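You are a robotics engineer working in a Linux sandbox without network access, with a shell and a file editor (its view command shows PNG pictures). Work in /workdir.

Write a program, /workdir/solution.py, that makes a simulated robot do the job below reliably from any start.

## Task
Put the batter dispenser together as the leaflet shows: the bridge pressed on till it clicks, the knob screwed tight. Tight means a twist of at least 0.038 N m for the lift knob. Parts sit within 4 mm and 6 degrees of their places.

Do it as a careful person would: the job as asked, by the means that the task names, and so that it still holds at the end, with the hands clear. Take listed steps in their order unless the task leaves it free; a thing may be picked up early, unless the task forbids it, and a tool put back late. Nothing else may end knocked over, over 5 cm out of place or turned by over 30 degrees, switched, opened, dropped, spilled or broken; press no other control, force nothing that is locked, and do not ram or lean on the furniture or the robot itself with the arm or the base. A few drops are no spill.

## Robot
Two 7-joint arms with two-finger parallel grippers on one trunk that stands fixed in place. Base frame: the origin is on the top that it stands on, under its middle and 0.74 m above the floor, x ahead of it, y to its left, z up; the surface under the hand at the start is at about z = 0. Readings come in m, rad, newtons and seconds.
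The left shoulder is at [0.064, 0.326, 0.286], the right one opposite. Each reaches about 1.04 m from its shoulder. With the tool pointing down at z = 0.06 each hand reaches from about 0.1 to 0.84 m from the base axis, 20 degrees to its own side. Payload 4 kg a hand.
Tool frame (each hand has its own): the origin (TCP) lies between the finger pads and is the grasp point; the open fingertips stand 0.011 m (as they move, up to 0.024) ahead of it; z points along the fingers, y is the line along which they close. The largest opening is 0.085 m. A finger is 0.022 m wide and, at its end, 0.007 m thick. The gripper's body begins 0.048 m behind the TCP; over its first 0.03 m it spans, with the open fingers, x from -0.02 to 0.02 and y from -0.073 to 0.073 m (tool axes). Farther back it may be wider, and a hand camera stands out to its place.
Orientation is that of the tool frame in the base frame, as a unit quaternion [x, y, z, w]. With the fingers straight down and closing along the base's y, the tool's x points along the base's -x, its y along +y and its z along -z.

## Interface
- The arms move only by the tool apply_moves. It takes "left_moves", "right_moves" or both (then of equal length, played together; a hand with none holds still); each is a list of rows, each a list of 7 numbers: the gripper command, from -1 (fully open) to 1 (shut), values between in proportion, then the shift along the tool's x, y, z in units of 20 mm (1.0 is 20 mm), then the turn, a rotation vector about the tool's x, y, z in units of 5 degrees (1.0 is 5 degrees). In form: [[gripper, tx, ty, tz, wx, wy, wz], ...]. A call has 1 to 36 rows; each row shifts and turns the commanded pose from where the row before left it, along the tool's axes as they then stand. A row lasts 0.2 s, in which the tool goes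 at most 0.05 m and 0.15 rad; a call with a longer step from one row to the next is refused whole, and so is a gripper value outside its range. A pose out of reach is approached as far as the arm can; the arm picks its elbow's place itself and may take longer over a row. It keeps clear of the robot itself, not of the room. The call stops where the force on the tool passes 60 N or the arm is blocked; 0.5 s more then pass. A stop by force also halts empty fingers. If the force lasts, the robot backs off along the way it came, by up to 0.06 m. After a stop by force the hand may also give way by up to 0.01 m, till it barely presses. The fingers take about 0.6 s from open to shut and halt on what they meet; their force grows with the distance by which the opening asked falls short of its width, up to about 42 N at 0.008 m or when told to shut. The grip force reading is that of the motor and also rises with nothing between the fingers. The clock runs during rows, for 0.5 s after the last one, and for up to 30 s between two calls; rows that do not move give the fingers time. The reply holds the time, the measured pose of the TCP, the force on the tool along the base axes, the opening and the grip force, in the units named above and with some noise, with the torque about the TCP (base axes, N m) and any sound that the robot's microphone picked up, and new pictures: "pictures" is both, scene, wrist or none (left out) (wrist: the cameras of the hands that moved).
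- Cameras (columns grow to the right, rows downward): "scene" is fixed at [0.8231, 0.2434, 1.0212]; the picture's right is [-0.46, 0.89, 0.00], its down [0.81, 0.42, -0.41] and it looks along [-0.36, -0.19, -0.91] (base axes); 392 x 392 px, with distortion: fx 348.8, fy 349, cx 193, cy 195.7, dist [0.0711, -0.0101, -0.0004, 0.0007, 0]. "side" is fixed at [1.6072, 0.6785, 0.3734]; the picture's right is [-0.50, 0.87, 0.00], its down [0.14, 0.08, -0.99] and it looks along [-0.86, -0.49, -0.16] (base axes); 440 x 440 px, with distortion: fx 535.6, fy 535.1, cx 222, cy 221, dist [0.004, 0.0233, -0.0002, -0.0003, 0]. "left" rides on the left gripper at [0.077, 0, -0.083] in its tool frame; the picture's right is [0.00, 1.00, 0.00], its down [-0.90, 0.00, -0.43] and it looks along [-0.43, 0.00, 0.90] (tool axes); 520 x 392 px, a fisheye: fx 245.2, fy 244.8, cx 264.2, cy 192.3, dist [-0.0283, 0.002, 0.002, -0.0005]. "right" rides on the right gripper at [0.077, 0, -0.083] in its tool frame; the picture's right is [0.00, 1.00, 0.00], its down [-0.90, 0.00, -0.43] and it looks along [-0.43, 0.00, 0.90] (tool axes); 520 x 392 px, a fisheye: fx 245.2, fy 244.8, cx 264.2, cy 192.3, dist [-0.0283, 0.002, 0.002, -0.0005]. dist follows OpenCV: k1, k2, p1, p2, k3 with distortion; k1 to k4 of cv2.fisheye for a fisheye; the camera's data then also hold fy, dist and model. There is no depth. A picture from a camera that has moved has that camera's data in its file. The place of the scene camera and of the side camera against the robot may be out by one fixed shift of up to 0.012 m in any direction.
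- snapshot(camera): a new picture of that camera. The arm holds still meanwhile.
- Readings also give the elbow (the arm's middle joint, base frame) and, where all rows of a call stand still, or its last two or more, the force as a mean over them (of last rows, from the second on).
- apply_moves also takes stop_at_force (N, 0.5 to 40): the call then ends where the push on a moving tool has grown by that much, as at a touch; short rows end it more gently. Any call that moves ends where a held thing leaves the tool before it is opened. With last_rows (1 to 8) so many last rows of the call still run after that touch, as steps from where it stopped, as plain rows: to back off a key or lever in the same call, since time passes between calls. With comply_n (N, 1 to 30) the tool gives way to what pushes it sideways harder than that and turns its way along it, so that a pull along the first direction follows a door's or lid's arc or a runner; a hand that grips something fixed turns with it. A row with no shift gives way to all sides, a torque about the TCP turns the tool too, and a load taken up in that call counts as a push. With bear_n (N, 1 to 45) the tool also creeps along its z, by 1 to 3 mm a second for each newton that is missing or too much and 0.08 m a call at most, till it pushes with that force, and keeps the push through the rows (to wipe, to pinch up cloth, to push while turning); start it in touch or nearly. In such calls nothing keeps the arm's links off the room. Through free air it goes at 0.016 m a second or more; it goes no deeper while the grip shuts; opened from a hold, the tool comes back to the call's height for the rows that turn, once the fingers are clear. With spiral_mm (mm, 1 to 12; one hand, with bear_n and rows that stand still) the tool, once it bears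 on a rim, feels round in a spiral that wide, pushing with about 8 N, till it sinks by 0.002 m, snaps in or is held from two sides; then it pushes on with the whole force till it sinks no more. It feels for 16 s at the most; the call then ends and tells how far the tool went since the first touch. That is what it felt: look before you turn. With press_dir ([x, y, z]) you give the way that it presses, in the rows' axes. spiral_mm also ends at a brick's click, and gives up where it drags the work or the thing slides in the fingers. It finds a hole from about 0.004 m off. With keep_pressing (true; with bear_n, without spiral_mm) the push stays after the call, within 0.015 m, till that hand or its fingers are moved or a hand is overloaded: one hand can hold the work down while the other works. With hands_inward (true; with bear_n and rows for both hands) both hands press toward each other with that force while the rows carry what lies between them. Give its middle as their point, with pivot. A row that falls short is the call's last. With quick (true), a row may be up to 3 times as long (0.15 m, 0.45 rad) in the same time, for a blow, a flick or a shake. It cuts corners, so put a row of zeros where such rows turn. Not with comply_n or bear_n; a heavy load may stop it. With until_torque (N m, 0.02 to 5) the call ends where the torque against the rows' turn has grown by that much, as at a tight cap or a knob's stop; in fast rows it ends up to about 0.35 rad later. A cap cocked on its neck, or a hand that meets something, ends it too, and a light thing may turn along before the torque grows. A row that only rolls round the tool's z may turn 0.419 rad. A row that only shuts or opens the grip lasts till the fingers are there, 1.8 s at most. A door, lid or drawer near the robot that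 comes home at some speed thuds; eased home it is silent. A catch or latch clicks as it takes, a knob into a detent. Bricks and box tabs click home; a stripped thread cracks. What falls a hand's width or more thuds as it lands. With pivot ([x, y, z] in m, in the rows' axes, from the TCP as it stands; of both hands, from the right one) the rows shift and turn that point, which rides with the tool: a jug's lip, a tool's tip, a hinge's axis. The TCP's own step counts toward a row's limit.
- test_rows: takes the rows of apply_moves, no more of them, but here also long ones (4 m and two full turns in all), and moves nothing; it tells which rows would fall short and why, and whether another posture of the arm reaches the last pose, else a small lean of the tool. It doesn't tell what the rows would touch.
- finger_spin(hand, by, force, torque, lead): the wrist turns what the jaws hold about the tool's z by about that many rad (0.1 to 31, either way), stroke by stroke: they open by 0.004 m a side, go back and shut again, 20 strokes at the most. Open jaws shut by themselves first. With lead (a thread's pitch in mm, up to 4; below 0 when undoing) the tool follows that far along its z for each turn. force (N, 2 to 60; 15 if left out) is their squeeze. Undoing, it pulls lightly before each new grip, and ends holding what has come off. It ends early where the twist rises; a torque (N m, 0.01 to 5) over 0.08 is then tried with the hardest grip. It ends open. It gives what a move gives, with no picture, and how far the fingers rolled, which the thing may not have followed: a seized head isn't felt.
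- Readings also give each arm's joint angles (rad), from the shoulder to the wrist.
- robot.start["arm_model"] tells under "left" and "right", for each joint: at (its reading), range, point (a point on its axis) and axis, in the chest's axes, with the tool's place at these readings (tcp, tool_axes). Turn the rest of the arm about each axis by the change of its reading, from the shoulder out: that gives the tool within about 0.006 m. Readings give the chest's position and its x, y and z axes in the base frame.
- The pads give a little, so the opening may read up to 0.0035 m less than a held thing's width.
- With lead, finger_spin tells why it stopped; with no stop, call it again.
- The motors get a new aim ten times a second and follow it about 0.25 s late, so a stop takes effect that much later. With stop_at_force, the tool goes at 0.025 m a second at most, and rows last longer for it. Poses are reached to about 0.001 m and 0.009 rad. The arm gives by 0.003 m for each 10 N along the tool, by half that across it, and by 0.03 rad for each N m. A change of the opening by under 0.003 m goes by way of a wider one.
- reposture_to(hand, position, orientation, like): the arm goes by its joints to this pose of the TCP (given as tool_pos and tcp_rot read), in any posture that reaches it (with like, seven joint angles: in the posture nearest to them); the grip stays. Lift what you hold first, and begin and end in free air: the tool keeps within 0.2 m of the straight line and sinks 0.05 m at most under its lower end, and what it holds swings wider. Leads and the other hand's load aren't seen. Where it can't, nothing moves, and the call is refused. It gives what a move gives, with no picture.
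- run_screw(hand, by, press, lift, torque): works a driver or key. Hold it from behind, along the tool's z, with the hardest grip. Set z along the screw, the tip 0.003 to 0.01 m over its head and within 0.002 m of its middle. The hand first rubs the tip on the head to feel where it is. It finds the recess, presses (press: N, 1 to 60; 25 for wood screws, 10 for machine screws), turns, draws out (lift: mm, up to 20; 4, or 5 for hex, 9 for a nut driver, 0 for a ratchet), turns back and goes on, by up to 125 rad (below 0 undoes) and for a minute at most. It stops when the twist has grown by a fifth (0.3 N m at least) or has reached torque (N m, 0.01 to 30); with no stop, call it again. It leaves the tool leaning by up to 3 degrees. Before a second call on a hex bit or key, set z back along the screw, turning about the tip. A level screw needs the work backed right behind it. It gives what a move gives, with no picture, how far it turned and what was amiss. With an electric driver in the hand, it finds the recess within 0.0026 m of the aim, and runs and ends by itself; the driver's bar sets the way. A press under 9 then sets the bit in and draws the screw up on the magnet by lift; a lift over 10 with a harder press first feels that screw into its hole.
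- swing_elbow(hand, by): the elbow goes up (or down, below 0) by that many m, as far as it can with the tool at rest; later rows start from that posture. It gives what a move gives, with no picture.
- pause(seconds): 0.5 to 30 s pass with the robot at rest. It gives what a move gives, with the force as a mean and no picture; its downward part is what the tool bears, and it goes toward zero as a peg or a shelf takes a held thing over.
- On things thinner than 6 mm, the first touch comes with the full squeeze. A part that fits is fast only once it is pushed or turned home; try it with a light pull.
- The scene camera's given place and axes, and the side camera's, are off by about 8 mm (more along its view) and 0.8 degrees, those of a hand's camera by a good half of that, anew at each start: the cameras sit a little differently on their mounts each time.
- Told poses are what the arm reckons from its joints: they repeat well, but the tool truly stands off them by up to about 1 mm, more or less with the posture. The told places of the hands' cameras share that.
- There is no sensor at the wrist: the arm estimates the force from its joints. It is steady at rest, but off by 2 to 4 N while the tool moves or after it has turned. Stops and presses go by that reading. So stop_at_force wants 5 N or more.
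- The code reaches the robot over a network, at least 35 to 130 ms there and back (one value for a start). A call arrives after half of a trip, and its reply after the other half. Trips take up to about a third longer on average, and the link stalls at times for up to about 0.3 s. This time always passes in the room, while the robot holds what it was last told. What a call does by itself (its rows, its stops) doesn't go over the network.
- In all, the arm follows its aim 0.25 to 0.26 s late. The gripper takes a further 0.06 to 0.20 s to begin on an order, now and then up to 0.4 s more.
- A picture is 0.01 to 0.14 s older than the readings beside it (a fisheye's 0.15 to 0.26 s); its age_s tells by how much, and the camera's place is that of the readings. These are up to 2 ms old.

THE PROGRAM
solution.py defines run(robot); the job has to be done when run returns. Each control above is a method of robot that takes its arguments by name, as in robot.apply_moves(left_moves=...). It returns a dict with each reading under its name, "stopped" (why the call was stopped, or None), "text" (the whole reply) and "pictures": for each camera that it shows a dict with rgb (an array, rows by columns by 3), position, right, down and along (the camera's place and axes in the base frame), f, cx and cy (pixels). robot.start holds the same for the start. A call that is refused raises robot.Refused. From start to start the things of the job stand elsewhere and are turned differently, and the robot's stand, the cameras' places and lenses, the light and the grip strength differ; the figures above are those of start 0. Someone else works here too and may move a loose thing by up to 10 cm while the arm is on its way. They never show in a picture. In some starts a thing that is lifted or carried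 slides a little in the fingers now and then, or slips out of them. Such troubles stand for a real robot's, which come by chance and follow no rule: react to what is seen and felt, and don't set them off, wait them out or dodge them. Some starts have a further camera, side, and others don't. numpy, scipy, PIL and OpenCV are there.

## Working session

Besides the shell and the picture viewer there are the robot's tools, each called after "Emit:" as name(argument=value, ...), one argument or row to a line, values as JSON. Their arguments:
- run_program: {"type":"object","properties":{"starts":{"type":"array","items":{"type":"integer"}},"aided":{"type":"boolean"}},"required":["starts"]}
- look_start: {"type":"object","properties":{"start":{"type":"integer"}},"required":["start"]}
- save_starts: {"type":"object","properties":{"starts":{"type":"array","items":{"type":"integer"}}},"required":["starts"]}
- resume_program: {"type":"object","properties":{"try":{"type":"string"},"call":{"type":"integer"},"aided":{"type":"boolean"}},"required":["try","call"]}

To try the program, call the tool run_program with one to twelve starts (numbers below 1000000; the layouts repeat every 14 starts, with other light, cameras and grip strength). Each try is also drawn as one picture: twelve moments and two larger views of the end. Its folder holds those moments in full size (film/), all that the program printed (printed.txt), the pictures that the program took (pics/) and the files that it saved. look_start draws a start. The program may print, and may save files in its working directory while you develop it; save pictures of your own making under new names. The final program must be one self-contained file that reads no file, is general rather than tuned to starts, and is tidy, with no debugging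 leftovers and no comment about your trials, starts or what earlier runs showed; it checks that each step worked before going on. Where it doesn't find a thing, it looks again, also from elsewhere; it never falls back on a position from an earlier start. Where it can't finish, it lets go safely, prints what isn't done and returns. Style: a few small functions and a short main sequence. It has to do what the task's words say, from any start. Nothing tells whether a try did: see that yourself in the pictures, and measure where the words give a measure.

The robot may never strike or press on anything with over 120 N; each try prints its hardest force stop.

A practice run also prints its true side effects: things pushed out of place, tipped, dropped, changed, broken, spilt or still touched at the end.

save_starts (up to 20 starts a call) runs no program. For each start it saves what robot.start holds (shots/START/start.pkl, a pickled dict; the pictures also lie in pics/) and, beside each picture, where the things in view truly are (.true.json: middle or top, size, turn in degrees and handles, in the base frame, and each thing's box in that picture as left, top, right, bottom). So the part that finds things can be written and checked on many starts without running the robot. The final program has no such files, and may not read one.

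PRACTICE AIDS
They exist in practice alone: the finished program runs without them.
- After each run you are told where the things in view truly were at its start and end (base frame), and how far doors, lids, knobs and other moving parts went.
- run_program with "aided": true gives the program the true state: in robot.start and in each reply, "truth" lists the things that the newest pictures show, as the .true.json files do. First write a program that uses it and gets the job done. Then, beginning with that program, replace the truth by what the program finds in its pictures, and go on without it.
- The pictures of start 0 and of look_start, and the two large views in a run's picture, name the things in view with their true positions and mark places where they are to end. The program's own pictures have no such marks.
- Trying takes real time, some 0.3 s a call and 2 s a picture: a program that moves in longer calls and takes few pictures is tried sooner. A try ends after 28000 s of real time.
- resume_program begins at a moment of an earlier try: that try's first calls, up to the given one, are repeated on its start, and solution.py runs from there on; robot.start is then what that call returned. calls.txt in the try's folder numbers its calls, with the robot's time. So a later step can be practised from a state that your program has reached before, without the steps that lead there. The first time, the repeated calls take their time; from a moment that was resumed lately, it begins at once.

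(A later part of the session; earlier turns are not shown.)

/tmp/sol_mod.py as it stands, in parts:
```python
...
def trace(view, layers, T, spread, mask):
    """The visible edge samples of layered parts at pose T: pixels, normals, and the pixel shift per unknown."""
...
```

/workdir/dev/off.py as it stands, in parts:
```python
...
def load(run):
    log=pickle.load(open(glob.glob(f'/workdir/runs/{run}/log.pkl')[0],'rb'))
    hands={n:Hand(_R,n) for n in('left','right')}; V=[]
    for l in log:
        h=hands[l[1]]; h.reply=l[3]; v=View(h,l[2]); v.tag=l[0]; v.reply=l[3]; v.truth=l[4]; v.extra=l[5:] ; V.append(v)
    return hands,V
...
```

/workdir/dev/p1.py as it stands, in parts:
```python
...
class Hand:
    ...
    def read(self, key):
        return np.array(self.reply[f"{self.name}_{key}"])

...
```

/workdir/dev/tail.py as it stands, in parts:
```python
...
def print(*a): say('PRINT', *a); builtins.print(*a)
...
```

Emit:
run_program(
  starts=[28,31,33,34,36,40],
  aided=true,
)

```text
start 28: the program ran to its end; ended at 1077 s after 525 calls; force stops 0; side effects: none; picture: runs/027_start28/film.png
truly, at the start (base frame, m): dispenser stand middle [0.475, 0.078, 0.089], turned -98.0 degrees; drip cup middle [0.422, -0.071, 0.015], turned -139.0 degrees; hoop bracket middle [0.682, 0.134, 0.017], turned -9.0 degrees; batter hopper middle [0.869, -0.015, 0.069], turned -171.0 degrees; valve rod middle [0.223, -0.084, 0.096], turned -175.0 degrees; valve spring middle [0.181, -0.088, 0.045], turned -175.0 degrees; guide bridge middle [0.292, 0.152, 0.014], turned -169.0 degrees; lift knob middle [0.139, -0.091, 0.04], turned -175.0 degrees; leaflet middle [0.609, -0.313, 0.133], turned -179.0 degrees; parts block middle [0.181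, -0.088, 0.023], turned -175.0 degrees
truly, at the end (base frame, m): dispenser stand middle [0.475, 0.078, 0.089], turned -98.0 degrees; drip cup middle [0.461, 0.08, 0.027], turned -12.0 degrees; hoop bracket middle [0.478, 0.078, 0.156], turned -98.0 degrees; batter hopper middle [0.255, 0.068, 0.034], turned -94.0 degrees; valve rod middle [0.283, 0.074, 0.048], turned 75.0 degrees; valve spring middle [0.291, 0.076, 0.051], turned 52.0 degrees; guide bridge middle [0.311, 0.08, 0.063], turned -173.0 degrees; lift knob middle [0.371, 0.094, 0.093], turned -85.0 degrees
Trying again: the right arm met something.
Trying again: the stand is not where it was.
Trying again: the knob is not where it was.
Trying again: the knob is not where it was.
Trying again: the knob is not where it was.
Trying again: the knob was not found.
Trying again: the knob is not where it was.
Trying again: the left arm found no way.
Trying again: the left arm found no way.
Trying again: the left arm found no way.
Not done: the knob could not be mounted. Not mounted: knob.

start 31: the program ran to its end; ended at 1497 s after 663 calls; force stops 0; side effects: none; picture: runs/027_start31/film.png
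truly, at the start (base frame, m): dispenser stand middle [0.548, -0.087, 0.089], turned -80.0 degrees; drip cup middle [0.1, 0.101, 0.015], turned -130.0 degrees; hoop bracket middle [0.498, 0.203, 0.017], turned -161.0 degrees; batter hopper middle [0.836, 0.065, 0.069], turned -163.0 degrees; valve rod middle [0.324, -0.094, 0.096], turned -166.0 degrees; valve spring middle [0.283, -0.105, 0.045], turned -166.0 degrees; guide bridge middle [0.375, 0.014, 0.014], turned -114.0 degrees; lift knob middle [0.242, -0.115, 0.04], turned -166.0 degrees; leaflet middle [0.433, -0.321, 0.133], turned 179.0 degrees; parts block middle [0.283, -0.105, 0.023], turned -166.0 degrees; draining pot middle [0.836, 0.065, 0.052], turned -163.0 degrees
truly, at the end (base frame, m): dispenser stand middle [0.548, -0.087, 0.089], turned -80.0 degrees; drip cup middle [0.533, -0.09, 0.028], turned -15.0 degrees; hoop bracket middle [0.55, -0.086, 0.156], turned -80.0 degrees; batter hopper middle [0.289, 0.058, 0.034], turned -115.0 degrees; valve rod middle [0.315, 0.044, 0.048], turned 8.0 degrees; valve spring middle [0.322, 0.04, 0.051], turned 18.0 degrees; guide bridge middle [0.34, 0.029, 0.063], turned -139.0 degrees; lift knob middle [0.393, 0.0, 0.093], turned -166.0 degrees
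Trying again: the right arm met something.
Trying again: the stand is not where it was.
Trying again: the knob is not where it was.
Trying again: the knob is not where it was.
Trying again: the knob is not where it was.
Trying again: the knob is not where it was.
Trying again: the knob is not where it was.
Trying again: the knob is not where it was.
Trying again: the knob is not where it was.
Trying again: the knob is not where it was.
Not done: the knob could not be mounted. Not mounted: knob.

start 33: the program ran to its end; ended at 1249 s after 694 calls; force stops 0; side effects: none; picture: runs/027_start33/film.png
truly, at the start (base frame, m): dispenser stand middle [0.225, 0.053, 0.089], turned -124.0 degrees; drip cup middle [0.172, -0.103, 0.015], turned 148.0 degrees; hoop bracket middle [0.271, 0.291, 0.017], turned -75.0 degrees; batter hopper middle [0.379, 0.492, 0.069], turned -63.0 degrees; valve rod middle [0.338, -0.162, 0.096], turned -90.0 degrees; valve spring middle [0.338, -0.204, 0.045], turned -90.0 degrees; guide bridge middle [0.476, -0.263, 0.014], turned -8.0 degrees; lift knob middle [0.337, -0.246, 0.04], turned -90.0 degrees; parts block middle [0.338, -0.204, 0.023], turned -90.0 degrees; leaflet middle [0.521, 0.053, 0.133], turned -90.0 degrees; draining pot middle [0.379, 0.492, 0.052], turned -63.0 degrees
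truly, at the end (base frame, m): dispenser stand middle [0.225, 0.053, 0.089], turned -124.0 degrees; drip cup middle [0.214, 0.06, 0.027], turned -40.0 degrees; hoop bracket middle [0.228, 0.051, 0.156], turned -124.0 degrees; batter hopper middle [0.214, 0.059, 0.113], turned -171.0 degrees; valve rod middle [0.168, -0.139, 0.088], turned -179.0 degrees; valve spring middle [0.338, -0.204, 0.045], turned -90.0 degrees; guide bridge middle [0.476, -0.263, 0.014], turned -8.0 degrees; lift knob middle [0.337, -0.246, 0.04], turned -90.0 degrees
Trying again: the cup slipped out.
Trying again: the cup slipped out.
Trying again: the hopper slipped out.
Trying again: the hopper is not where it was.
Trying again: the hopper is not where it was.
Trying again: the rod does not go in.
Trying again: the rod does not go in.
Trying again: the rod does not go in.
Trying again: the rod does not go in.
Trying again: the rod does not go in.
Trying again: the rod does not go in.
Trying again: the rod does not go in.
Trying again: the rod does not go in.
Trying again: the rod does not go in.
Trying again: the rod does not go in.
Not done: the rod could not be mounted. Not mounted: rod, spring, bridge, knob.

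start 34: the program ran to its end; ended at 683 s after 280 calls; force stops 0; side effects: none; picture: runs/027_start34/film.png
truly, at the start (base frame, m): dispenser stand middle [0.231, 0.011, 0.089], turned 78.0 degrees; drip cup middle [0.391, -0.237, 0.015], turned 91.0 degrees; hoop bracket middle [0.285, 0.221, 0.017], turned 54.0 degrees; batter hopper middle [0.264, 0.411, 0.069], turned -104.0 degrees; valve rod middle [0.289, -0.224, 0.096], turned -103.0 degrees; valve spring middle [0.28, -0.265, 0.045], turned -103.0 degrees; guide bridge middle [0.255, -0.127, 0.014], turned -150.0 degrees; lift knob middle [0.27, -0.306, 0.04], turned -103.0 degrees; leaflet middle [0.501, 0.025, 0.133], turned -90.0 degrees; parts block middle [0.28, -0.265, 0.023], turned -103.0 degrees; draining pot middle [0.264, 0.411, 0.052], turned -104.0 degrees
truly, at the end (base frame, m): dispenser stand middle [0.231, 0.011, 0.089], turned 78.0 degrees; drip cup middle [0.283, 0.056, 0.027], turned 167.0 degrees; hoop bracket middle [0.285, 0.221, 0.017], turned 54.0 degrees; batter hopper middle [0.264, 0.411, 0.069], turned -104.0 degrees; valve rod middle [0.289, -0.224, 0.096], turned -103.0 degrees; valve spring middle [0.28, -0.265, 0.045], turned -103.0 degrees; guide bridge middle [0.255, -0.127, 0.014], turned -150.0 degrees; lift knob middle [0.27, -0.306, 0.04], turned -103.0 degrees
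Trying again: the cup is not where it was.
Trying again: the cup slipped out.
Trying again: the hand did not get to the cup.
Trying again: the cup is not where it was.
Trying again: the cup is not where it was.
Trying again: the left arm met something.
Trying again: the left arm met something.
Trying again: the left arm met something.
Trying again: the right arm met something.
Trying again: the right arm met something.
Not done: the cup could not be mounted. Not mounted: cup, hoop, hopper, rod, spring, bridge, knob.

start 36: the program ran to its end; ended at 909 s after 363 calls; force stops 0; side effects: none; picture: runs/027_start36/film.png
truly, at the start (base frame, m): dispenser stand middle [0.246, 0.008, 0.089], turned -55.0 degrees; drip cup middle [0.438, -0.301, 0.015], turned 43.0 degrees; hoop bracket middle [0.356, 0.288, 0.017], turned 66.0 degrees; batter hopper middle [0.424, 0.46, 0.069], turned -92.0 degrees; valve rod middle [0.289, -0.18, 0.096], turned -61.0 degrees; valve spring middle [0.31, -0.216, 0.045], turned -61.0 degrees; guide bridge middle [0.423, 0.116, 0.014], turned 89.0 degrees; lift knob middle [0.331, -0.253, 0.04], turned -61.0 degrees; draining pot middle [0.424, 0.46, 0.052], turned -92.0 degrees; leaflet middle [0.584, -0.017, 0.133], turned -93.0 degrees; parts block middle [0.31, -0.217, 0.023], turned -61.0 degrees
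truly, at the end (base frame, m): dispenser stand middle [0.246, 0.008, 0.089], turned -55.0 degrees; drip cup middle [0.234, -0.001, 0.027], turned -148.0 degrees; hoop bracket middle [0.248, 0.01, 0.156], turned -55.0 degrees; batter hopper middle [0.234, -0.002, 0.113], turned -143.0 degrees; valve rod middle [0.233, -0.002, 0.145], turned -45.0 degrees; valve spring middle [0.233, -0.002, 0.153], turned -45.0 degrees; guide bridge middle [0.233, -0.002, 0.177], turned -55.0 degrees; lift knob middle [0.232, -0.003, 0.239], turned 94.0 degrees

start 40: the program ran to its end; ended at 1900 s after 840 calls; force stops 0; side effects: none; picture: runs/027_start40/film.png
truly, at the start (base frame, m): dispenser stand middle [0.22, 0.225, 0.089], turned -93.0 degrees; drip cup middle [0.495, -0.122, 0.015], turned -38.0 degrees; hoop bracket middle [0.69, 0.136, 0.017], turned -147.0 degrees; batter hopper middle [0.733, -0.126, 0.06], turned 7.0 degrees; valve rod middle [0.314, -0.055, 0.096], turned 152.0 degrees; valve spring middle [0.277, -0.035, 0.045], turned 152.0 degrees; guide bridge middle [0.445, 0.051, 0.014], turned -155.0 degrees; lift knob middle [0.24, -0.016, 0.04], turned 152.0 degrees; parts block middle [0.277, -0.035, 0.023], turned 152.0 degrees; leaflet middle [0.51, -0.305, 0.133], turned -179.0 degrees
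truly, at the end (base frame, m): dispenser stand middle [0.221, 0.224, 0.089], turned -91.0 degrees; drip cup middle [0.207, 0.224, 0.027], turned 154.0 degrees; hoop bracket middle [0.224, 0.224, 0.156], turned -92.0 degrees; batter hopper middle [0.427, 0.069, 0.034], turned -87.0 degrees; valve rod middle [0.399, 0.076, 0.048], turned 76.0 degrees; guide bridge middle [0.371, 0.082, 0.063], turned 176.0 degrees; lift knob middle [0.312, 0.097, 0.093], turned -73.0 degrees
Trying again: the cup slipped out.
Trying again: the cup slipped out.
Trying again: the hoop does not go in.
Trying again: the hopper slipped out.
Trying again: the right arm found no way.
Trying again: the right arm found no way.
Trying again: the right arm found no way.
Trying again: the knob slipped out.
Trying again: the left arm found no way.
Trying again: the knob is not where it was.
Trying again: the knob is not where it was.
Trying again: the fingers missed the knob.
Trying again: the knob is not where it was.
Trying again: the knob is not where it was.
Trying again: the knob is not where it was.
Trying again: the knob is not where it was.
Trying again: the knob is not where it was.
Not done: the knob could not be mounted. Not mounted: knob.
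```

```bash
cd /workdir; cat > dev/dq <<'E'
#!/bin/sh
/workdir/dev/dv $1 ${2:-175} | grep -v -e '^stock' -e '^calib' -e TOUCH -e '^refine' -e '   truth' -e '^locate .* 0\.[789]' -e 'out of reach, appr'
E
chmod +x dev/dq; dev/dq 027_start28 | sed -n '/== knob/,$p' | head -30; echo; dev/dq 027_start31 | sed -n '/== knob/,$p' | head -22
```

```text
== knob from call 322
plan knob left cost 14.9 tilt 0
gripped knob #337 678s l [ 0.1398 -0.0928  0.0605] F [ 2.9 -2.3  1.3] M -0.040 w 0.03 19.4 true [0.139, -0.093, 0.04] [0.026, 0.054] -175.0 0
in hand knob #347 v55 0.85 err(0.1 -1.4 0.6) tilt 0.1/0 d [-0.  -0.5  0.1] [ 0.  -0.1 -0. ]
on tip knob #351 707s l [0.4588 0.0785 0.2652] F [ 0.5 -0.6  0.5] M 0.020 w 0.03 19.8 true [0.459, 0.08, 0.245] [0.231, 0.259] 112.0 1
   #353 717s reposture_to on tip knob the right upper arm leant on something, up to 62 N | stopped (right hand): the arm was blocked (upper arm on something outside); the comm
PRINT Trying again: the right arm met something.
in hand knob #363 v57 0.44 ERR[ 0. -3. -1.] lean 1/22 d [-1.1  1.2 -4.5] [-0.   0.2 -0. ]
PRINT Trying again: the stand is not where it was.
put knob #368 753s l [0.2602 0.0678 0.2012] F [-0.4 -0.9 -0.2] M -0.060 w 0.0308 19.4 true [0.259, 0.067, 0.187] [0.168, 0.206] -94.0 17 off [ -0.2  -0.9 171.6]
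   #370 756s apply_moves put knob heard: thud
plan knob right cost 7.2 tilt 0
plan knob right cost 10.5 tilt 0
locate knob #378 v58 0.47 ERR[-136. -158.  -79.] lean 0/63
PRINT Trying again: the knob is not where it was.
far knob #389 v60 0.64 ERR[-137. -196.  -78.] lean 90/63
near knob #389 v60 0.70 ERR[-139. -175.  -78.] lean 95/63
plan knob left cost 22.9 tilt 50
locate knob #396 v61 0.56 ERR[-141. -175.  -78.] lean 95/63
locate knob #399 v62 0.46 ERR[-139. -175.  -78.] lean 95/63
PRINT Trying again: the knob is not where it was.
far knob #410 v64 0.63 ERR[ 21. -64. -78.] lean 90/63
near knob #410 v64 0.76 ERR[ 27. -39. -82.] lean 97/63
plan knob right cost 38.2 tilt 62
locate knob #417 v65 0.35 ERR[  -6. -126.  -78.] lean 90/63
PRINT Trying again: the knob is not where it was.
seat knob #428 v67 0.35 ERR[ 91. -17. 149.] lean 0/63
far knob #428 v67 0.62 ERR[-137. -159.  -78.] lean 90/63
near knob #428 v67 0.65 ERR[-138. -160.  -79.] lean 93/63
anywhere knob #454 v75 0.53 ERR[-138. -160.  -78.] lean 90/63

== knob from call 301
plan knob left cost 4.6 tilt 0
gripped knob #316 686s l [ 0.2416 -0.1167  0.0602] F [0.9 0.  0.2] M -0.020 w 0.03 26.7 true [0.242, -0.116, 0.04] [0.026, 0.054] -166.0 0
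in hand knob #326 v55 0.89 err(-0.1 -0.7 0.1) tilt 0.2/1 d [-1.4 -0.3 -0.1] [ 0.  -0.2 -0. ]
on tip knob #330 717s l [ 0.5315 -0.0906  0.2651] F [ 0.5  0.7 -0.7] M 0.270 w 0.03 27.1 true [0.532, -0.09, 0.245] [0.231, 0.259] 102.0 0
   #332 722s reposture_to on tip knob the right upper arm leant on something, up to 69 N | stopped (right hand): the arm was blocked (upper arm on something outside); the comm
   #333 724s reposture_to on tip knob the right upper arm leant on something, up to 52 N
PRINT Trying again: the right arm met something.
in hand knob #342 v57 0.69 ERR[ 0. -2. -1.] lean 4/21 d [ 0.7  0.5 -0.2] [ 0.  -3.8 -0. ]
locate stand #342 v57 0.46 err(0.5 -0.3 0.0 0.2d) tilt 0.0/0
PRINT Trying again: the stand is not where it was.
put knob #347 759s l [0.2906 0.0491 0.2053] F [ 0.5 -0.1  0.2] M 0.220 w 0.0316 26.9 true [0.289, 0.051, 0.187] [0.167, 0.206] -169.0 17 off [  0.4  -0.8 171.7]
plan knob right cost 5.9 tilt 0
plan knob right cost 5.1 tilt 0
locate knob #357 v58 0.29 ERR[-105.   52.  -79.] lean 0/64
PRINT Trying again: the knob is not where it was.
far knob #368 v60 0.59 ERR[-165.  -93.  -79.] lean 0/64
near knob #368 v60 0.60 ERR[-165.  -92.  -79.] lean 3/64
anywhere knob #394 v68 0.62 ERR[-61. -71. -78.] lean 90/64
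plan knob right cost 66.1 tilt 35
locate knob #400 v69 0.59 ERR[ 44. -21. -79.] lean 0/63
plan knob left cost 6.8 tilt 15
```

View /workdir/runs/027_start28/film.png

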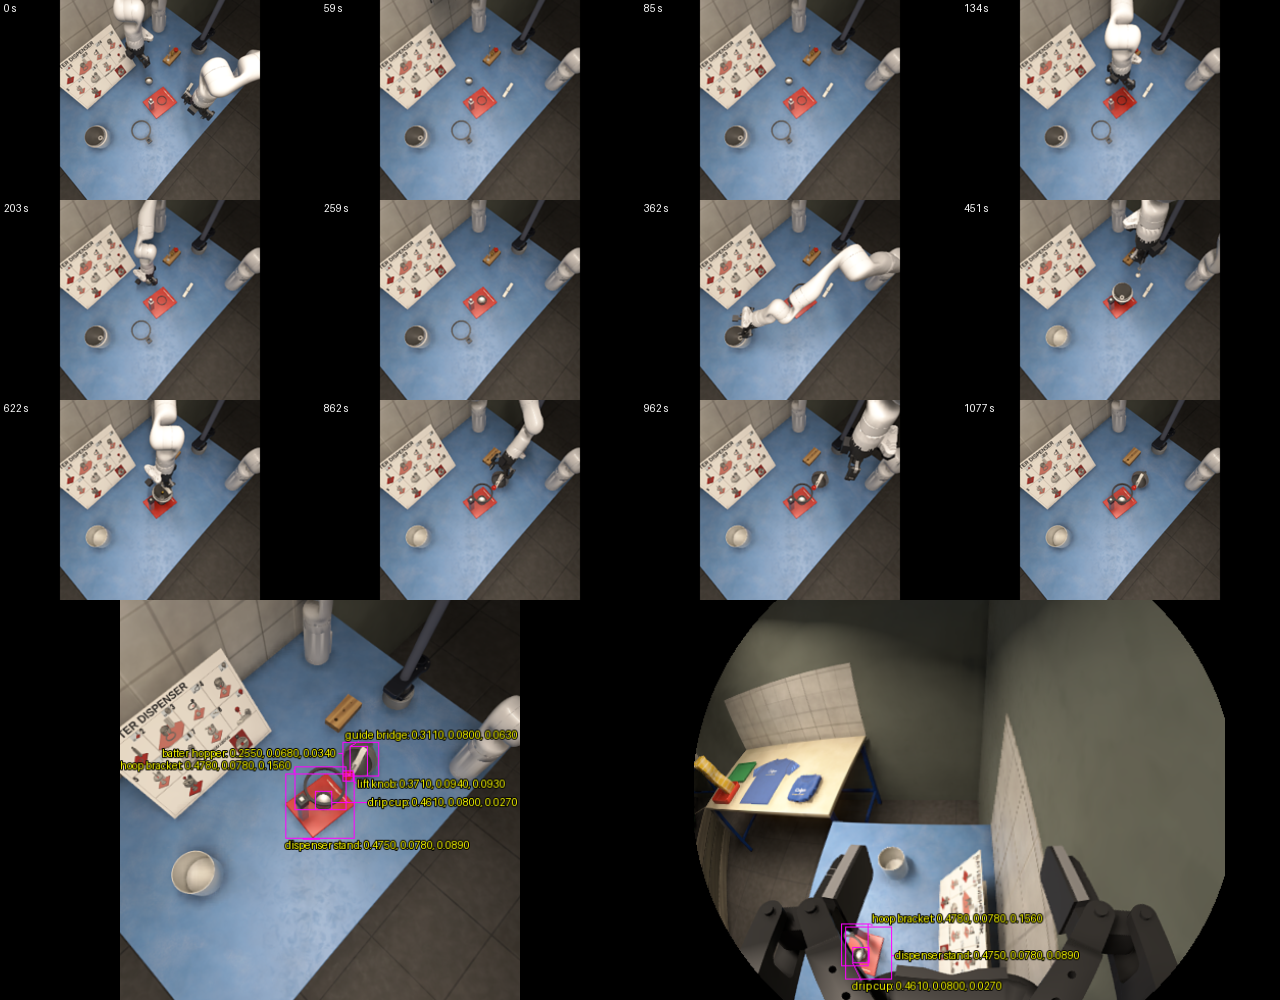

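```bash
cd /workdir/dev; cat > t13.py <<'E'
from off import *
from off import _R
run=sys.argv[1]; tr=pickle.load(open(f'/workdir/runs/{run}/trace.pkl','rb'))
for n,k,kw,r in tr:
    if k in('snapshot','pause'): continue
    side=kw.get('hand') or ('left' if 'left_moves' in kw else 'right'); h=Hand(_R,side); h.reply=r
    if len(sys.argv)>2 and not int(sys.argv[2])<=n<=int(sys.argv[3]): continue
    if len(sys.argv)==2 and abs(h.read('elbow')[1])<.355: continue
    print(n,k[:9],side[0],h.read('tool_pos').round(2),'q',h.read('joint angles').round(2),'elbow',h.read('elbow').round(3),*(('\n      to',np.round(kw['position'],2),'like',np.round(kw['like'],2),'z',Rotation.from_quat(kw['orientation']).as_matrix()[:,2].round(2)) if 'like' in kw else ()))
E
python t13.py 027_start28 352 356; python t13.py 027_start31 331 334;  python t13.py 025_start27 344 354; grep -n -e 'gripped rod' -e 'leant' ../runs/01[78]*/dev.txt ../runs/02[0-4]*/dev.txt | cut -c1-150
```

```text
352 apply_mov r [ 0.44 -0.3   0.88] q [ 0.39 -0.07  0.06  0.49  0.31  1.55 -0.12] elbow [ 0.034 -0.347  0.705]
353 reposture r [ 0.41 -0.15  1.01] q [ 0.2  -0.33 -0.22  1.43 -0.51 -0.19 -0.25] elbow [-0.075 -0.363  0.683] 
      to [0.35 0.05 0.27] like [ 1.59  0.79 -0.    2.35 -1.33 -1.57 -0.  ] z [0.97 0.26 0.  ]
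354 reposture r [ 0.44 -0.3   0.88] q [ 0.2  -0.08 -0.05  0.51  0.23  1.52 -0.11] elbow [ 0.026 -0.342  0.705] 
      to [ 0.44 -0.3   0.88] like [ 0.32 -0.08  0.    0.5   0.29  1.54 -0.13] z [ 0.93  0.   -0.36]
355 apply_mov l [0.46 0.08 0.32] q [ 0.6   0.39  0.04  1.33 -0.01  1.42 -2.5 ] elbow [0.195 0.245 0.675]
356 apply_mov l [0.46 0.08 0.34] q [ 0.6   0.38  0.05  1.26 -0.01  1.5  -2.5 ] elbow [0.193 0.247 0.676]
331 apply_mov r [ 0.44 -0.3   0.88] q [ 0.39 -0.08  0.05  0.49  0.32  1.55 -0.13] elbow [ 0.033 -0.347  0.705]
332 reposture r [ 0.46 -0.19  0.73] q [ 0.49 -0.2   0.15  1.08 -0.04  1.25 -0.42] elbow [-0.009 -0.373  0.699] 
      to [ 0.43 -0.06  0.27] like [ 1.38  0.81 -0.    2.17 -1.64 -1.58  0.16] z [ 0.97 -0.26 -0.  ]
333 reposture r [ 0.44 -0.3   0.88] q [ 0.31 -0.08  0.    0.49  0.28  1.54 -0.12] elbow [ 0.032 -0.345  0.705] 
      to [ 0.44 -0.3   0.88] like [ 0.32 -0.08  0.    0.5   0.29  1.54 -0.13] z [ 0.93  0.   -0.36]
334 apply_mov l [ 0.52 -0.08  0.32] q [ 0.74  0.85  0.06  0.51 -0.04  1.79 -2.49] elbow [0.298 0.12  0.563]
344 apply_mov l [0.44 0.3  0.88] q [ 0.3  -0.08 -0.    0.51  0.28  1.53 -0.13] elbow [0.029 0.345 0.705]
345 reposture l [ 0.37 -0.01  0.27] q [ 1.52  0.85 -0.    1.95 -1.78 -1.65  0.33] elbow [0.079 0.015 0.565] 
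      to [ 0.37 -0.01  0.27] like [ 1.53  0.85  0.    1.96 -1.78 -1.64  0.33] z [0.97 0.26 0.  ]
346 apply_mov l [0.41 0.   0.21] q [ 1.46  1.    0.04  1.96 -1.7  -1.57  0.18] elbow [ 0.104 -0.02   0.515]
349 apply_mov l [0.41 0.   0.21] q [ 1.46  0.99  0.04  1.96 -1.7  -1.57  0.18] elbow [ 0.104 -0.02   0.515]
350 apply_mov l [0.47 0.02 0.21] q [ 1.36  1.    0.09  1.97 -1.58 -1.5   0.18] elbow [ 0.14  -0.014  0.515]
351 apply_mov l [0.47 0.02 0.21] q [ 1.36  0.99  0.09  1.98 -1.59 -1.5   0.18] elbow [ 0.139 -0.014  0.515]
352 apply_mov l [0.47 0.02 0.21] q [ 1.36  0.99  0.09  1.97 -1.58 -1.49  0.19] elbow [ 0.14  -0.013  0.516]
353 apply_mov l [0.47 0.02 0.21] q [ 1.36  0.98  0.09  1.98 -1.58 -1.49  0.18] elbow [ 0.14  -0.012  0.518]
354 apply_mov r [0.48 0.02 0.26] q [ 1.07  0.68  0.77  1.16 -0.46  1.46 -2.18] elbow [ 0.196 -0.098  0.61 ]
../runs/017_start2/dev.txt:55:gripped rod #186 411s r [ 0.1743 -0.0985  0.1619] F [-0.4 -0.5 -0.6] w 0.006 37.6 true [0.174, -0.098, 0.096] [0.008, 0.
../runs/017_start2/dev.txt:108:gripped rod #330 673s r [0.2163 0.1411 0.2076] F [ 4.   7.6 -1. ] w 0.006 36.4 true [0.206, 0.146, 0.145] [0.057, 0.233
../runs/018_start15/dev.txt:56:gripped rod #196 448s l [ 0.2687 -0.2113  0.1616] F [-0.1 -1.1  0.4] w 0.0059 22.0 true [0.268, -0.212, 0.096] [0.008, 
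../runs/018_start15/dev.txt:132:gripped rod #363 810s r [0.2523 0.0667 0.2071] F [ 1.1  1.1 -0.6] w 0.0055 21.6 true [0.248, 0.076, 0.146] [0.057, 0.2
../runs/022_start2/dev.txt:37:gripped rod #201 458s r [ 0.1737 -0.0983  0.1621] F [0.4 1.2 1. ] M -0.050 w 0.006 36.9 true [0.174, -0.098, 0.096] [0.0
../runs/022_start2/dev.txt:38:   #207 473s apply_moves gripped rod the right upper arm leant on something, up to 52 N | heard: thud | hardest press of
../runs/022_start2/dev.txt:39:   #208 478s pause gripped rod hardest press of base, trunk or arm so far: 52 N
../runs/022_start2/dev.txt:40:   #209 481s reposture_to gripped rod hardest press of base, trunk or arm so far: 52 N
```

```bash
cd /workdir; dev/dq 027_start33 150 | head -90
```

```text
== cup from call 56
plan cup left cost 3.1 tilt 15
gripped cup #70 208s l [ 0.1713 -0.1073  0.0341] F [-0.6  1.3 -0.1] M 0.020 w 0.0504 22.5 true [0.174, -0.104, 0.015] [0.0, 0.03] 148.0 0
   #75 219s apply_moves gripped cup heard: thud | stopped in row 4 (left hand): the held thing left the tool; the commanded pose is now the measured o
PRINT Trying again: the cup slipped out.
seat cup #85 v19 0.70 err(-0.6 65.8 1.1) tilt 0.4/0
far cup #85 v19 0.76 err(105.8 -160.2 -2.3) tilt 90.0/0
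near cup #85 v19 0.96 err(-1.3 -0.7 -5.4) tilt 0.9/0
plan cup left cost 4.7 tilt 15
plan cup left cost 3.0 tilt 15
gripped cup #99 261s l [ 0.2121 -0.0115  0.04  ] F [-0.6  1.7 -0.7] M 0.070 w 0.05 22.5 true [0.215, -0.007, 0.027] [0.012, 0.042] 82.0 0
in hand cup #109 v23 0.78 err(-0.3 -0.2 1.6) tilt 0.5/1 d [-0.8  0.7 14.4] [0.1 0.1 0. ]
   #111 283s apply_moves locate stand heard: thud | stopped in row 22 (left hand): the held thing left the tool; the commanded pose is now the measure
PRINT Trying again: the cup slipped out.
seat cup #122 v25 0.82 err(-1.6 0.4 -3.3) tilt 0.4/0
plan cup left cost 4.9 tilt 15
plan cup right cost 6.6 tilt 0
gripped cup #137 332s r [0.2133 0.0614 0.0408] F [ 0.8 -0.1  0.1] M -0.160 w 0.0491 22.5 true [0.213, 0.06, 0.027] [0.012, 0.042] 51.0 0
in hand cup #147 v29 0.75 err(1.1 -0.1 -0.1) tilt 0.2/0 d [ 0.4 -0.3 -3.1] [-0.1  0.2  0. ]
down cup #150 375s r [0.2153 0.0605 0.0408] F [-0.5 -0.6 -0.3] M 0.080 w 0.0491 23.1 true [0.214, 0.06, 0.027] [0.012, 0.042] -39.0 0 off [ 1.1 -0.9 -
seat cup #161 v31 0.90 err(1.5 0.2 -1.2) tilt 0.1/0
== hoop from call 161
plan hoop right cost 0.7 tilt 0
gripped hoop #175 418s r [0.3327 0.3068 0.0349] F [-0.8 -0.3  1. ] M 0.020 w 0.028 23.0 true [0.271, 0.291, 0.017] [0.0, 0.034] -76.0 0
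in hand hoop #185 v35 0.82 err(1.5 -0.2 0.9 0.2d) tilt 0.3/1 d [ 0.3 -0.5  0.3] [-0.  -0.3  0. ]
down hoop #188 447s r [0.2805 0.0161 0.175 ] F [-0.6 -0.5  0.2] M -0.060 w 0.028 22.9 true [0.228, 0.051, 0.156] [0.138, 0.175] -124.0 1 off [ 0.4 -0.
seat hoop #199 v37 0.86 err(1.1 -0.2 -0.7 -0.2d) tilt 0.7/1
== hopper from call 199
plan hopper left cost 1.0 tilt 0
gripped hopper #212 487s l [0.3792 0.4416 0.1339] F [-0.8 -0.8 -0.2] M 0.150 w 0.0043 20.1 true [0.38, 0.49, 0.069] [0.009, 0.129] -63.0 0
PRINT Trying again: the hopper slipped out.
far hopper #224 v41 0.59 ERR[-1.  9. -9.] lean 0/13
near hopper #224 v41 0.75 ERR[-1.  3. -6.] lean 7/13
plan hopper left cost 0.5 tilt 0
plan hopper left cost 0.2 tilt 0
locate hopper #230 v42 0.64 ERR[-1.  5. -6.] lean 7/13
locate hopper #233 v43 0.48 ERR[-0.  5. -5.] lean 7/13
PRINT Trying again: the hopper is not where it was.
far hopper #244 v45 0.58 ERR[-1.  9. -9.] lean 0/13
near hopper #244 v45 0.72 ERR[-1.  4. -5.] lean 7/13
plan hopper left cost 0.7 tilt 0
plan hopper left cost 0.4 tilt 0
locate hopper #250 v46 0.59 ERR[-1.  6. -7.] lean 7/13
locate hopper #253 v47 0.43 ERR[-0.  7. -6.] lean 7/13
PRINT Trying again: the hopper is not where it was.
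far hopper #264 v49 0.53 ERR[ 0. 10. -8.] lean 0/13
near hopper #264 v49 0.68 ERR[ 0.  3. -2.] lean 7/13
plan hopper left cost 0.7 tilt 0
plan hopper left cost 0.4 tilt 0
locate hopper #273 v51 0.62 ERR[ 1.  5. -2.] lean 7/13
gripped hopper #278 604s l [0.4238 0.4519 0.1491] F [ 1.6  0.  -2. ] M -0.100 w 0.0041 19.4 true [0.381, 0.464, 0.081] [0.006, 0.156] -59.0 12
in hand hopper #288 v53 0.89 err(1.0 -0.6 5.3) tilt 5.0/5 d [0.7 1.9 1.5] [ 0.4 -5.   0. ]
down hopper #291 638s l [0.1759 0.0287 0.1794] F [-2.9  0.2 -2.4] M -0.100 w 0.0036 18.7 true [0.213, 0.059, 0.113] [0.052, 0.174] -171.0 1 off [ 0.3 
seat hopper #302 v55 0.85 err(-0.8 -0.2 -0.5) tilt 0.3/1
== rod from call 302
plan rod left cost 0.0 tilt 0
gripped rod #316 672s l [ 0.3378 -0.1625  0.1622] F [0.1 0.7 1.2] M -0.110 w 0.006 21.3 true [0.338, -0.162, 0.096] [0.008, 0.184] -90.0 0
in hand rod #326 v59 0.54 err(1.4 0.5 28.2) tilt 0.6/0 d [-0.6 -0.5  0. ] [ 0.  -0.5 -0. ]
stuck rod #328 695s l [0.2129 0.0582 0.26  ] F [-2.2  1.  -0.4] M 0.060 w 0.0056 21.7 true [0.212, 0.057, 0.163] [0.075, 0.251] -139.0 1 off [-0.3 -0.
stuck rod #332 701s l [0.214  0.0585 0.2423] F [-0.8  0.9  1. ] M -0.030 w 0.0056 21.5 true [0.214, 0.058, 0.145] [0.057, 0.233] -139.0 0 off [ 0.8 -0
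stuck rod #335 704s l [0.2131 0.0589 0.242 ] F [ 0.5 -0.1  0.8] M 0.160 w 0.0056 20.9 true [0.214, 0.059, 0.145] [0.057, 0.233] -139.0 0 off [-0.1  0.
stuck rod #338 708s l [0.2123 0.0581 0.242 ] F [-2.  -1.1  0.2] M 0.190 w 0.0056 21.6 true [0.213, 0.058, 0.145] [0.057, 0.233] -139.0 1 off [-0.1  0.
stuck rod #341 711s l [0.2135 0.0601 0.2421] F [ 0.1 -0.7  1.5] M 0.090 w 0.0056 21.8 true [0.214, 0.06, 0.145] [0.057, 0.233] -139.0 0 off [-0.6  0.2
stuck rod #344 714s l [0.2121 0.0594 0.2419] F [1.  0.1 0.7] M 0.030 w 0.0056 21.6 true [0.213, 0.059, 0.145] [0.057, 0.233] -139.0 1 off [ 0.1 -0.1 3
stuck rod #347 718s l [0.2139 0.0574 0.242 ] F [-0.2  0.8  0.2] M 0.060 w 0.0056 21.5 true [0.214, 0.058, 0.145] [0.057, 0.233] -139.0 0 off [-0.6 -0.
stuck rod #350 721s l [0.2117 0.0551 0.2422] F [-1.2  0.1  0.9] M 0.110 w 0.0056 21.8 true [0.213, 0.057, 0.145] [0.057, 0.233] -139.0 1 off [ 0.1 -1.
stuck rod #353 724s l [0.2149 0.0608 0.2419] F [ 0.8 -0.3  1.1] M 0.110 w 0.0056 21.4 true [0.214, 0.06, 0.145] [0.057, 0.233] -139.0 1 off [ 0.  -0.3
PRINT Trying again: the rod does not go in.
in hand rod #363 v61 0.57 err(-1.3 -1.5 31.2) tilt 0.6/0 d [0.  1.2 0. ] [-0.1 -0.4 -0. ]
stuck rod #366 754s l [0.2128 0.0588 0.242 ] F [-0.1  0.  -0.6] M -0.040 w 0.0056 22.1 true [0.214, 0.059, 0.145] [0.057, 0.233] 11.0 0 off [-0.3  0.3
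stuck rod #369 757s l [0.2132 0.0587 0.2421] F [0.2 0.3 1.8] M 0.140 w 0.0056 21.8 true [0.214, 0.059, 0.145] [0.057, 0.233] 11.0 0 off [ 0.1  0.2 31.
stuck rod #372 761s l [0.2154 0.059  0.2422] F [0.4 0.9 1.7] M 0.090 w 0.0056 21.1 true [0.215, 0.059, 0.145] [0.057, 0.233] 11.0 1 off [ 0.9 -0.2 31.
stuck rod #375 764s l [0.212  0.0569 0.242 ] F [ 0.6 -0.2 -0.9] M 0.090 w 0.0056 21.5 true [0.213, 0.058, 0.145] [0.057, 0.233] 11.0 1 off [ 0.2 -0.9 
stuck rod #378 767s l [0.2134 0.0572 0.242 ] F [0.7 0.1 1.9] M 0.180 w 0.0056 21.5 true [0.214, 0.058, 0.145] [0.057, 0.233] 11.0 0 off [-0.4  0.  30.
stuck rod #381 771s l [0.2125 0.0598 0.2419] F [-0.9  0.2  0.1] M 0.000 w 0.0056 21.9 true [0.214, 0.06, 0.145] [0.057, 0.233] 11.0 0 off [ 0.  -0.  3
stuck rod #384 774s l [0.2163 0.0593 0.2422] F [-0.5  0.3  1. ] M 0.000 w 0.0056 21.7 true [0.216, 0.059, 0.145] [0.057, 0.233] 11.0 1 off [ 0.5 -0.5 
stuck rod #387 778s l [0.2106 0.0572 0.2419] F [-0.8  0.9  2.4] M -0.010 w 0.0056 21.7 true [0.212, 0.058, 0.145] [0.057, 0.233] 11.0 1 off [ 0.2  0. 
PRINT Trying again: the rod does not go in.
in hand rod #397 v63 0.61 err(-1.8 0.5 30.9) tilt 0.1/1 d [ 0.7 -0.2  0. ] [-0.  0. -0.]
stuck rod #400 802s l [0.2131 0.0589 0.2419] F [-0.7  0.5  3.4] M -0.140 w 0.0056 21.6 true [0.214, 0.059, 0.145] [0.057, 0.233] -49.0 0 off [ 0.   0.
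stuck rod #403 806s l [0.2127 0.0584 0.2421] F [0.2 0.6 0.4] M 0.190 w 0.0056 21.4 true [0.214, 0.059, 0.145] [0.057, 0.233] -48.0 0 off [-0.4 -0.4 31
stuck rod #406 809s l [0.215  0.058  0.2422] F [ 0.4 -0.8  1.3] M 0.050 w 0.0056 21.7 true [0.215, 0.058, 0.145] [0.057, 0.233] -49.0 1 off [ 0.7  0. 
stuck rod #409 812s l [0.2119 0.0596 0.2418] F [ 0.2 -0.3  0.5] M 0.030 w 0.0056 21.5 true [0.213, 0.059, 0.145] [0.057, 0.233] -49.0 1 off [ 0.1 -0. 
stuck rod #412 815s l [0.2121 0.0577 0.2422] F [-1.2  1.3  1.7] M 0.100 w 0.0056 21.6 true [0.213, 0.058, 0.145] [0.057, 0.233] -48.0 1 off [-0.1  0.2
stuck rod #415 819s l [0.2135 0.0598 0.242 ] F [-0.6  0.1  1. ] M 0.040 w 0.0056 21.8 true [0.214, 0.06, 0.145] [0.057, 0.233] -49.0 0 off [-0.4 -0.2 
stuck rod #418 822s l [0.2158 0.057  0.2422] F [-0.5  0.   1.5] M 0.080 w 0.0056 21.6 true [0.215, 0.058, 0.145] [0.057, 0.233] -49.0 1 off [ 0.2 -0.1
stuck rod #421 826s l [0.2109 0.0601 0.2419] F [0.  0.9 0.3] M 0.180 w 0.0056 21.4 true [0.213, 0.059, 0.145] [0.057, 0.233] -49.0 1 off [ 0.3 -0.4 30
PRINT Trying again: the rod does not go in.
in hand rod #431 v65 0.63 err(-1.1 0.5 31.5) tilt 0.3/1 d [ 0.8 -0.6  0. ] [ 0.   0.1 -0. ]
stuck rod #434 848s l [0.2128 0.0597 0.242 ] F [-1.  -1.1 -0.2] M -0.130 w 0.0056 21.7 true [0.214, 0.06, 0.145] [0.057, 0.233] -63.0 1 off [ 0.4  0.6
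```

```bash
cd /workdir; dev/dq 027_start34 170 | head -70
```

```text
== cup from call 54
plan cup right cost 3.1 tilt 15
plan cup right cost 0.8 tilt 0
locate cup #71 v18 0.62 err(13.1 -11.1 0.0) tilt 0.0/0
locate cup #74 v19 0.35 err(9.9 -7.1 0.0) tilt 0.0/0
PRINT Trying again: the cup is not where it was.
far cup #85 v21 0.96 err(0.6 0.1 0.0) tilt 0.0/0
near cup #85 v21 0.96 err(0.4 -0.1 -1.3) tilt 1.5/0
plan cup right cost 4.5 tilt 15
gripped cup #99 269s r [ 0.4823 -0.2478  0.034 ] F [-0.2 -2.6  0.3] M 0.070 w 0.05 38.7 true [0.479, -0.246, 0.015] [0.0, 0.03] 90.0 0
   #103 277s reposture_to gripped cup heard: thud | stopped (right hand): the held thing left the tool; the commanded pose is now the measured one
PRINT Trying again: the cup slipped out.
seat cup #113 v25 0.74 err(-36.8 -47.0 2.9) tilt 0.5/0
far cup #113 v25 0.88 err(-0.4 -0.4 -12.0) tilt 180.0/0
near cup #113 v25 0.95 err(-1.0 0.2 -5.8) tilt 176.1/0
plan cup left cost 21.0 tilt 141
locate cup #120 v26 0.64 err(0.2 8.4 -5.8) tilt 176.1/0
locate cup #123 v27 0.57 err(-0.4 8.3 -5.8) tilt 176.1/0
plan cup left cost 18.2 tilt 141
locate cup #133 v28 0.57 err(-5.2 8.3 -5.8) tilt 176.1/0
locate cup #136 v29 0.59 err(-135.2 -21.6 -2.3) tilt 90.0/0
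plan cup left cost 110.0 tilt 145
plan cup left cost 33.3 tilt 135
locate cup #152 v31 0.62 err(0.7 3.5 -12.0) tilt 180.0/0
PRINT Trying again: the hand did not get to the cup.
plan cup left cost 6.4 tilt 15
plan cup left cost 4.2 tilt 15
plan cup left cost 2002.2 tilt 180
locate cup #176 v35 0.59 err(-3.6 0.0 -12.0) tilt 180.0/0
PRINT Trying again: the cup is not where it was.
seat cup #190 v38 0.74 err(-36.5 -47.4 3.3) tilt 0.3/0
far cup #190 v38 0.60 err(-41.9 190.8 -2.3) tilt 90.0/0
near cup #190 v38 0.96 err(-0.8 1.4 -7.0) tilt 1.1/0
plan cup right cost 5.0 tilt 0
plan cup left cost 4.7 tilt 0
locate cup #196 v39 0.69 err(2.5 2.8 -7.0) tilt 1.1/0
locate cup #199 v40 0.57 err(150.0 43.1 -12.0) tilt 0.0/0
plan cup left cost 79.2 tilt 45
locate cup #207 v41 0.42 err(135.9 -88.4 -2.3) tilt 90.0/0
PRINT Trying again: the cup is not where it was.
far cup #218 v43 0.61 err(-34.9 192.7 -2.3) tilt 90.0/0
near cup #218 v43 0.72 err(-36.8 194.1 -5.7) tilt 93.0/0
plan cup left cost 117.9 tilt 58
plan cup left cost 1176.6 tilt 45
locate cup #232 v45 0.59 err(-4.9 4.7 -12.0) tilt 0.0/0
plan cup left cost 9.4 tilt 0
locate cup #240 v46 0.59 err(-3.5 0.0 -12.0) tilt 0.0/0
plan cup left cost 1136.1 tilt 55
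   #248 634s apply_moves plan cup the left forearm leant on something, up to 35 N | stopped in row 4 (left hand): the arm was blocked; the commanded pose is now the measu
   #249 636s apply_moves plan cup the left forearm leant on something, up to 25 N | stopped in row 1 (left hand): the arm was blocked (hand on something outside); the com
PRINT Trying again: the left arm met something.
   #251 638s apply_moves plan cup the left forearm leant on something, up to 14 N | stopped in row 3 (left hand): the arm was blocked; the commanded pose is now the measu
   #252 639s apply_moves plan cup the left forearm leant on something, up to 12 N
plan cup left cost 1148.7 tilt 55
   #254 642s reposture_to plan cup the left forearm leant on something, up to 25 N
   #255 643s apply_moves plan cup the left forearm leant on something, up to 59 N | stopped in row 2 (left hand): the arm was blocked (forearm on something outside); the 
PRINT Trying again: the left arm met something.
   #257 645s apply_moves plan cup the left forearm leant on something, up to 25 N | stopped in row 2 (left hand): the arm was blocked; the commanded pose is now the measu
plan cup left cost 1132.9 tilt 55
   #260 652s apply_moves plan cup the left forearm leant on something, up to 30 N | stopped in row 4 (left hand): the arm was blocked; the commanded pose is now the measu
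   #261 654s apply_moves plan cup the left forearm leant on something, up to 50 N | stopped in row 1 (left hand): the arm was blocked (forearm on something outside); the 
PRINT Trying again: the left arm met something.
   #262 654s apply_moves plan cup the left forearm leant on something, up to 11 N
   #263 655s apply_moves plan cup the left forearm leant on something, up to 17 N | stopped in row 3 (left hand): the arm was blocked; the commanded pose is now the measu
plan cup right cost 1148.1 tilt 55
   #267 664s reposture_to plan cup the right forearm leant on something, up to 41 N | stopped (right hand): the arm was blocked; the commanded pose is now the measured on
   #268 666s apply_moves plan cup the right forearm leant on something, up to 51 N | stopped in row 2 (right hand): the arm was blocked (forearm on something outside); th
PRINT Trying again: the right arm met something.
   #269 667s apply_moves plan cup the right forearm leant on something, up to 8 N
   #270 669s apply_moves plan cup the right forearm leant on something, up to 10 N
```

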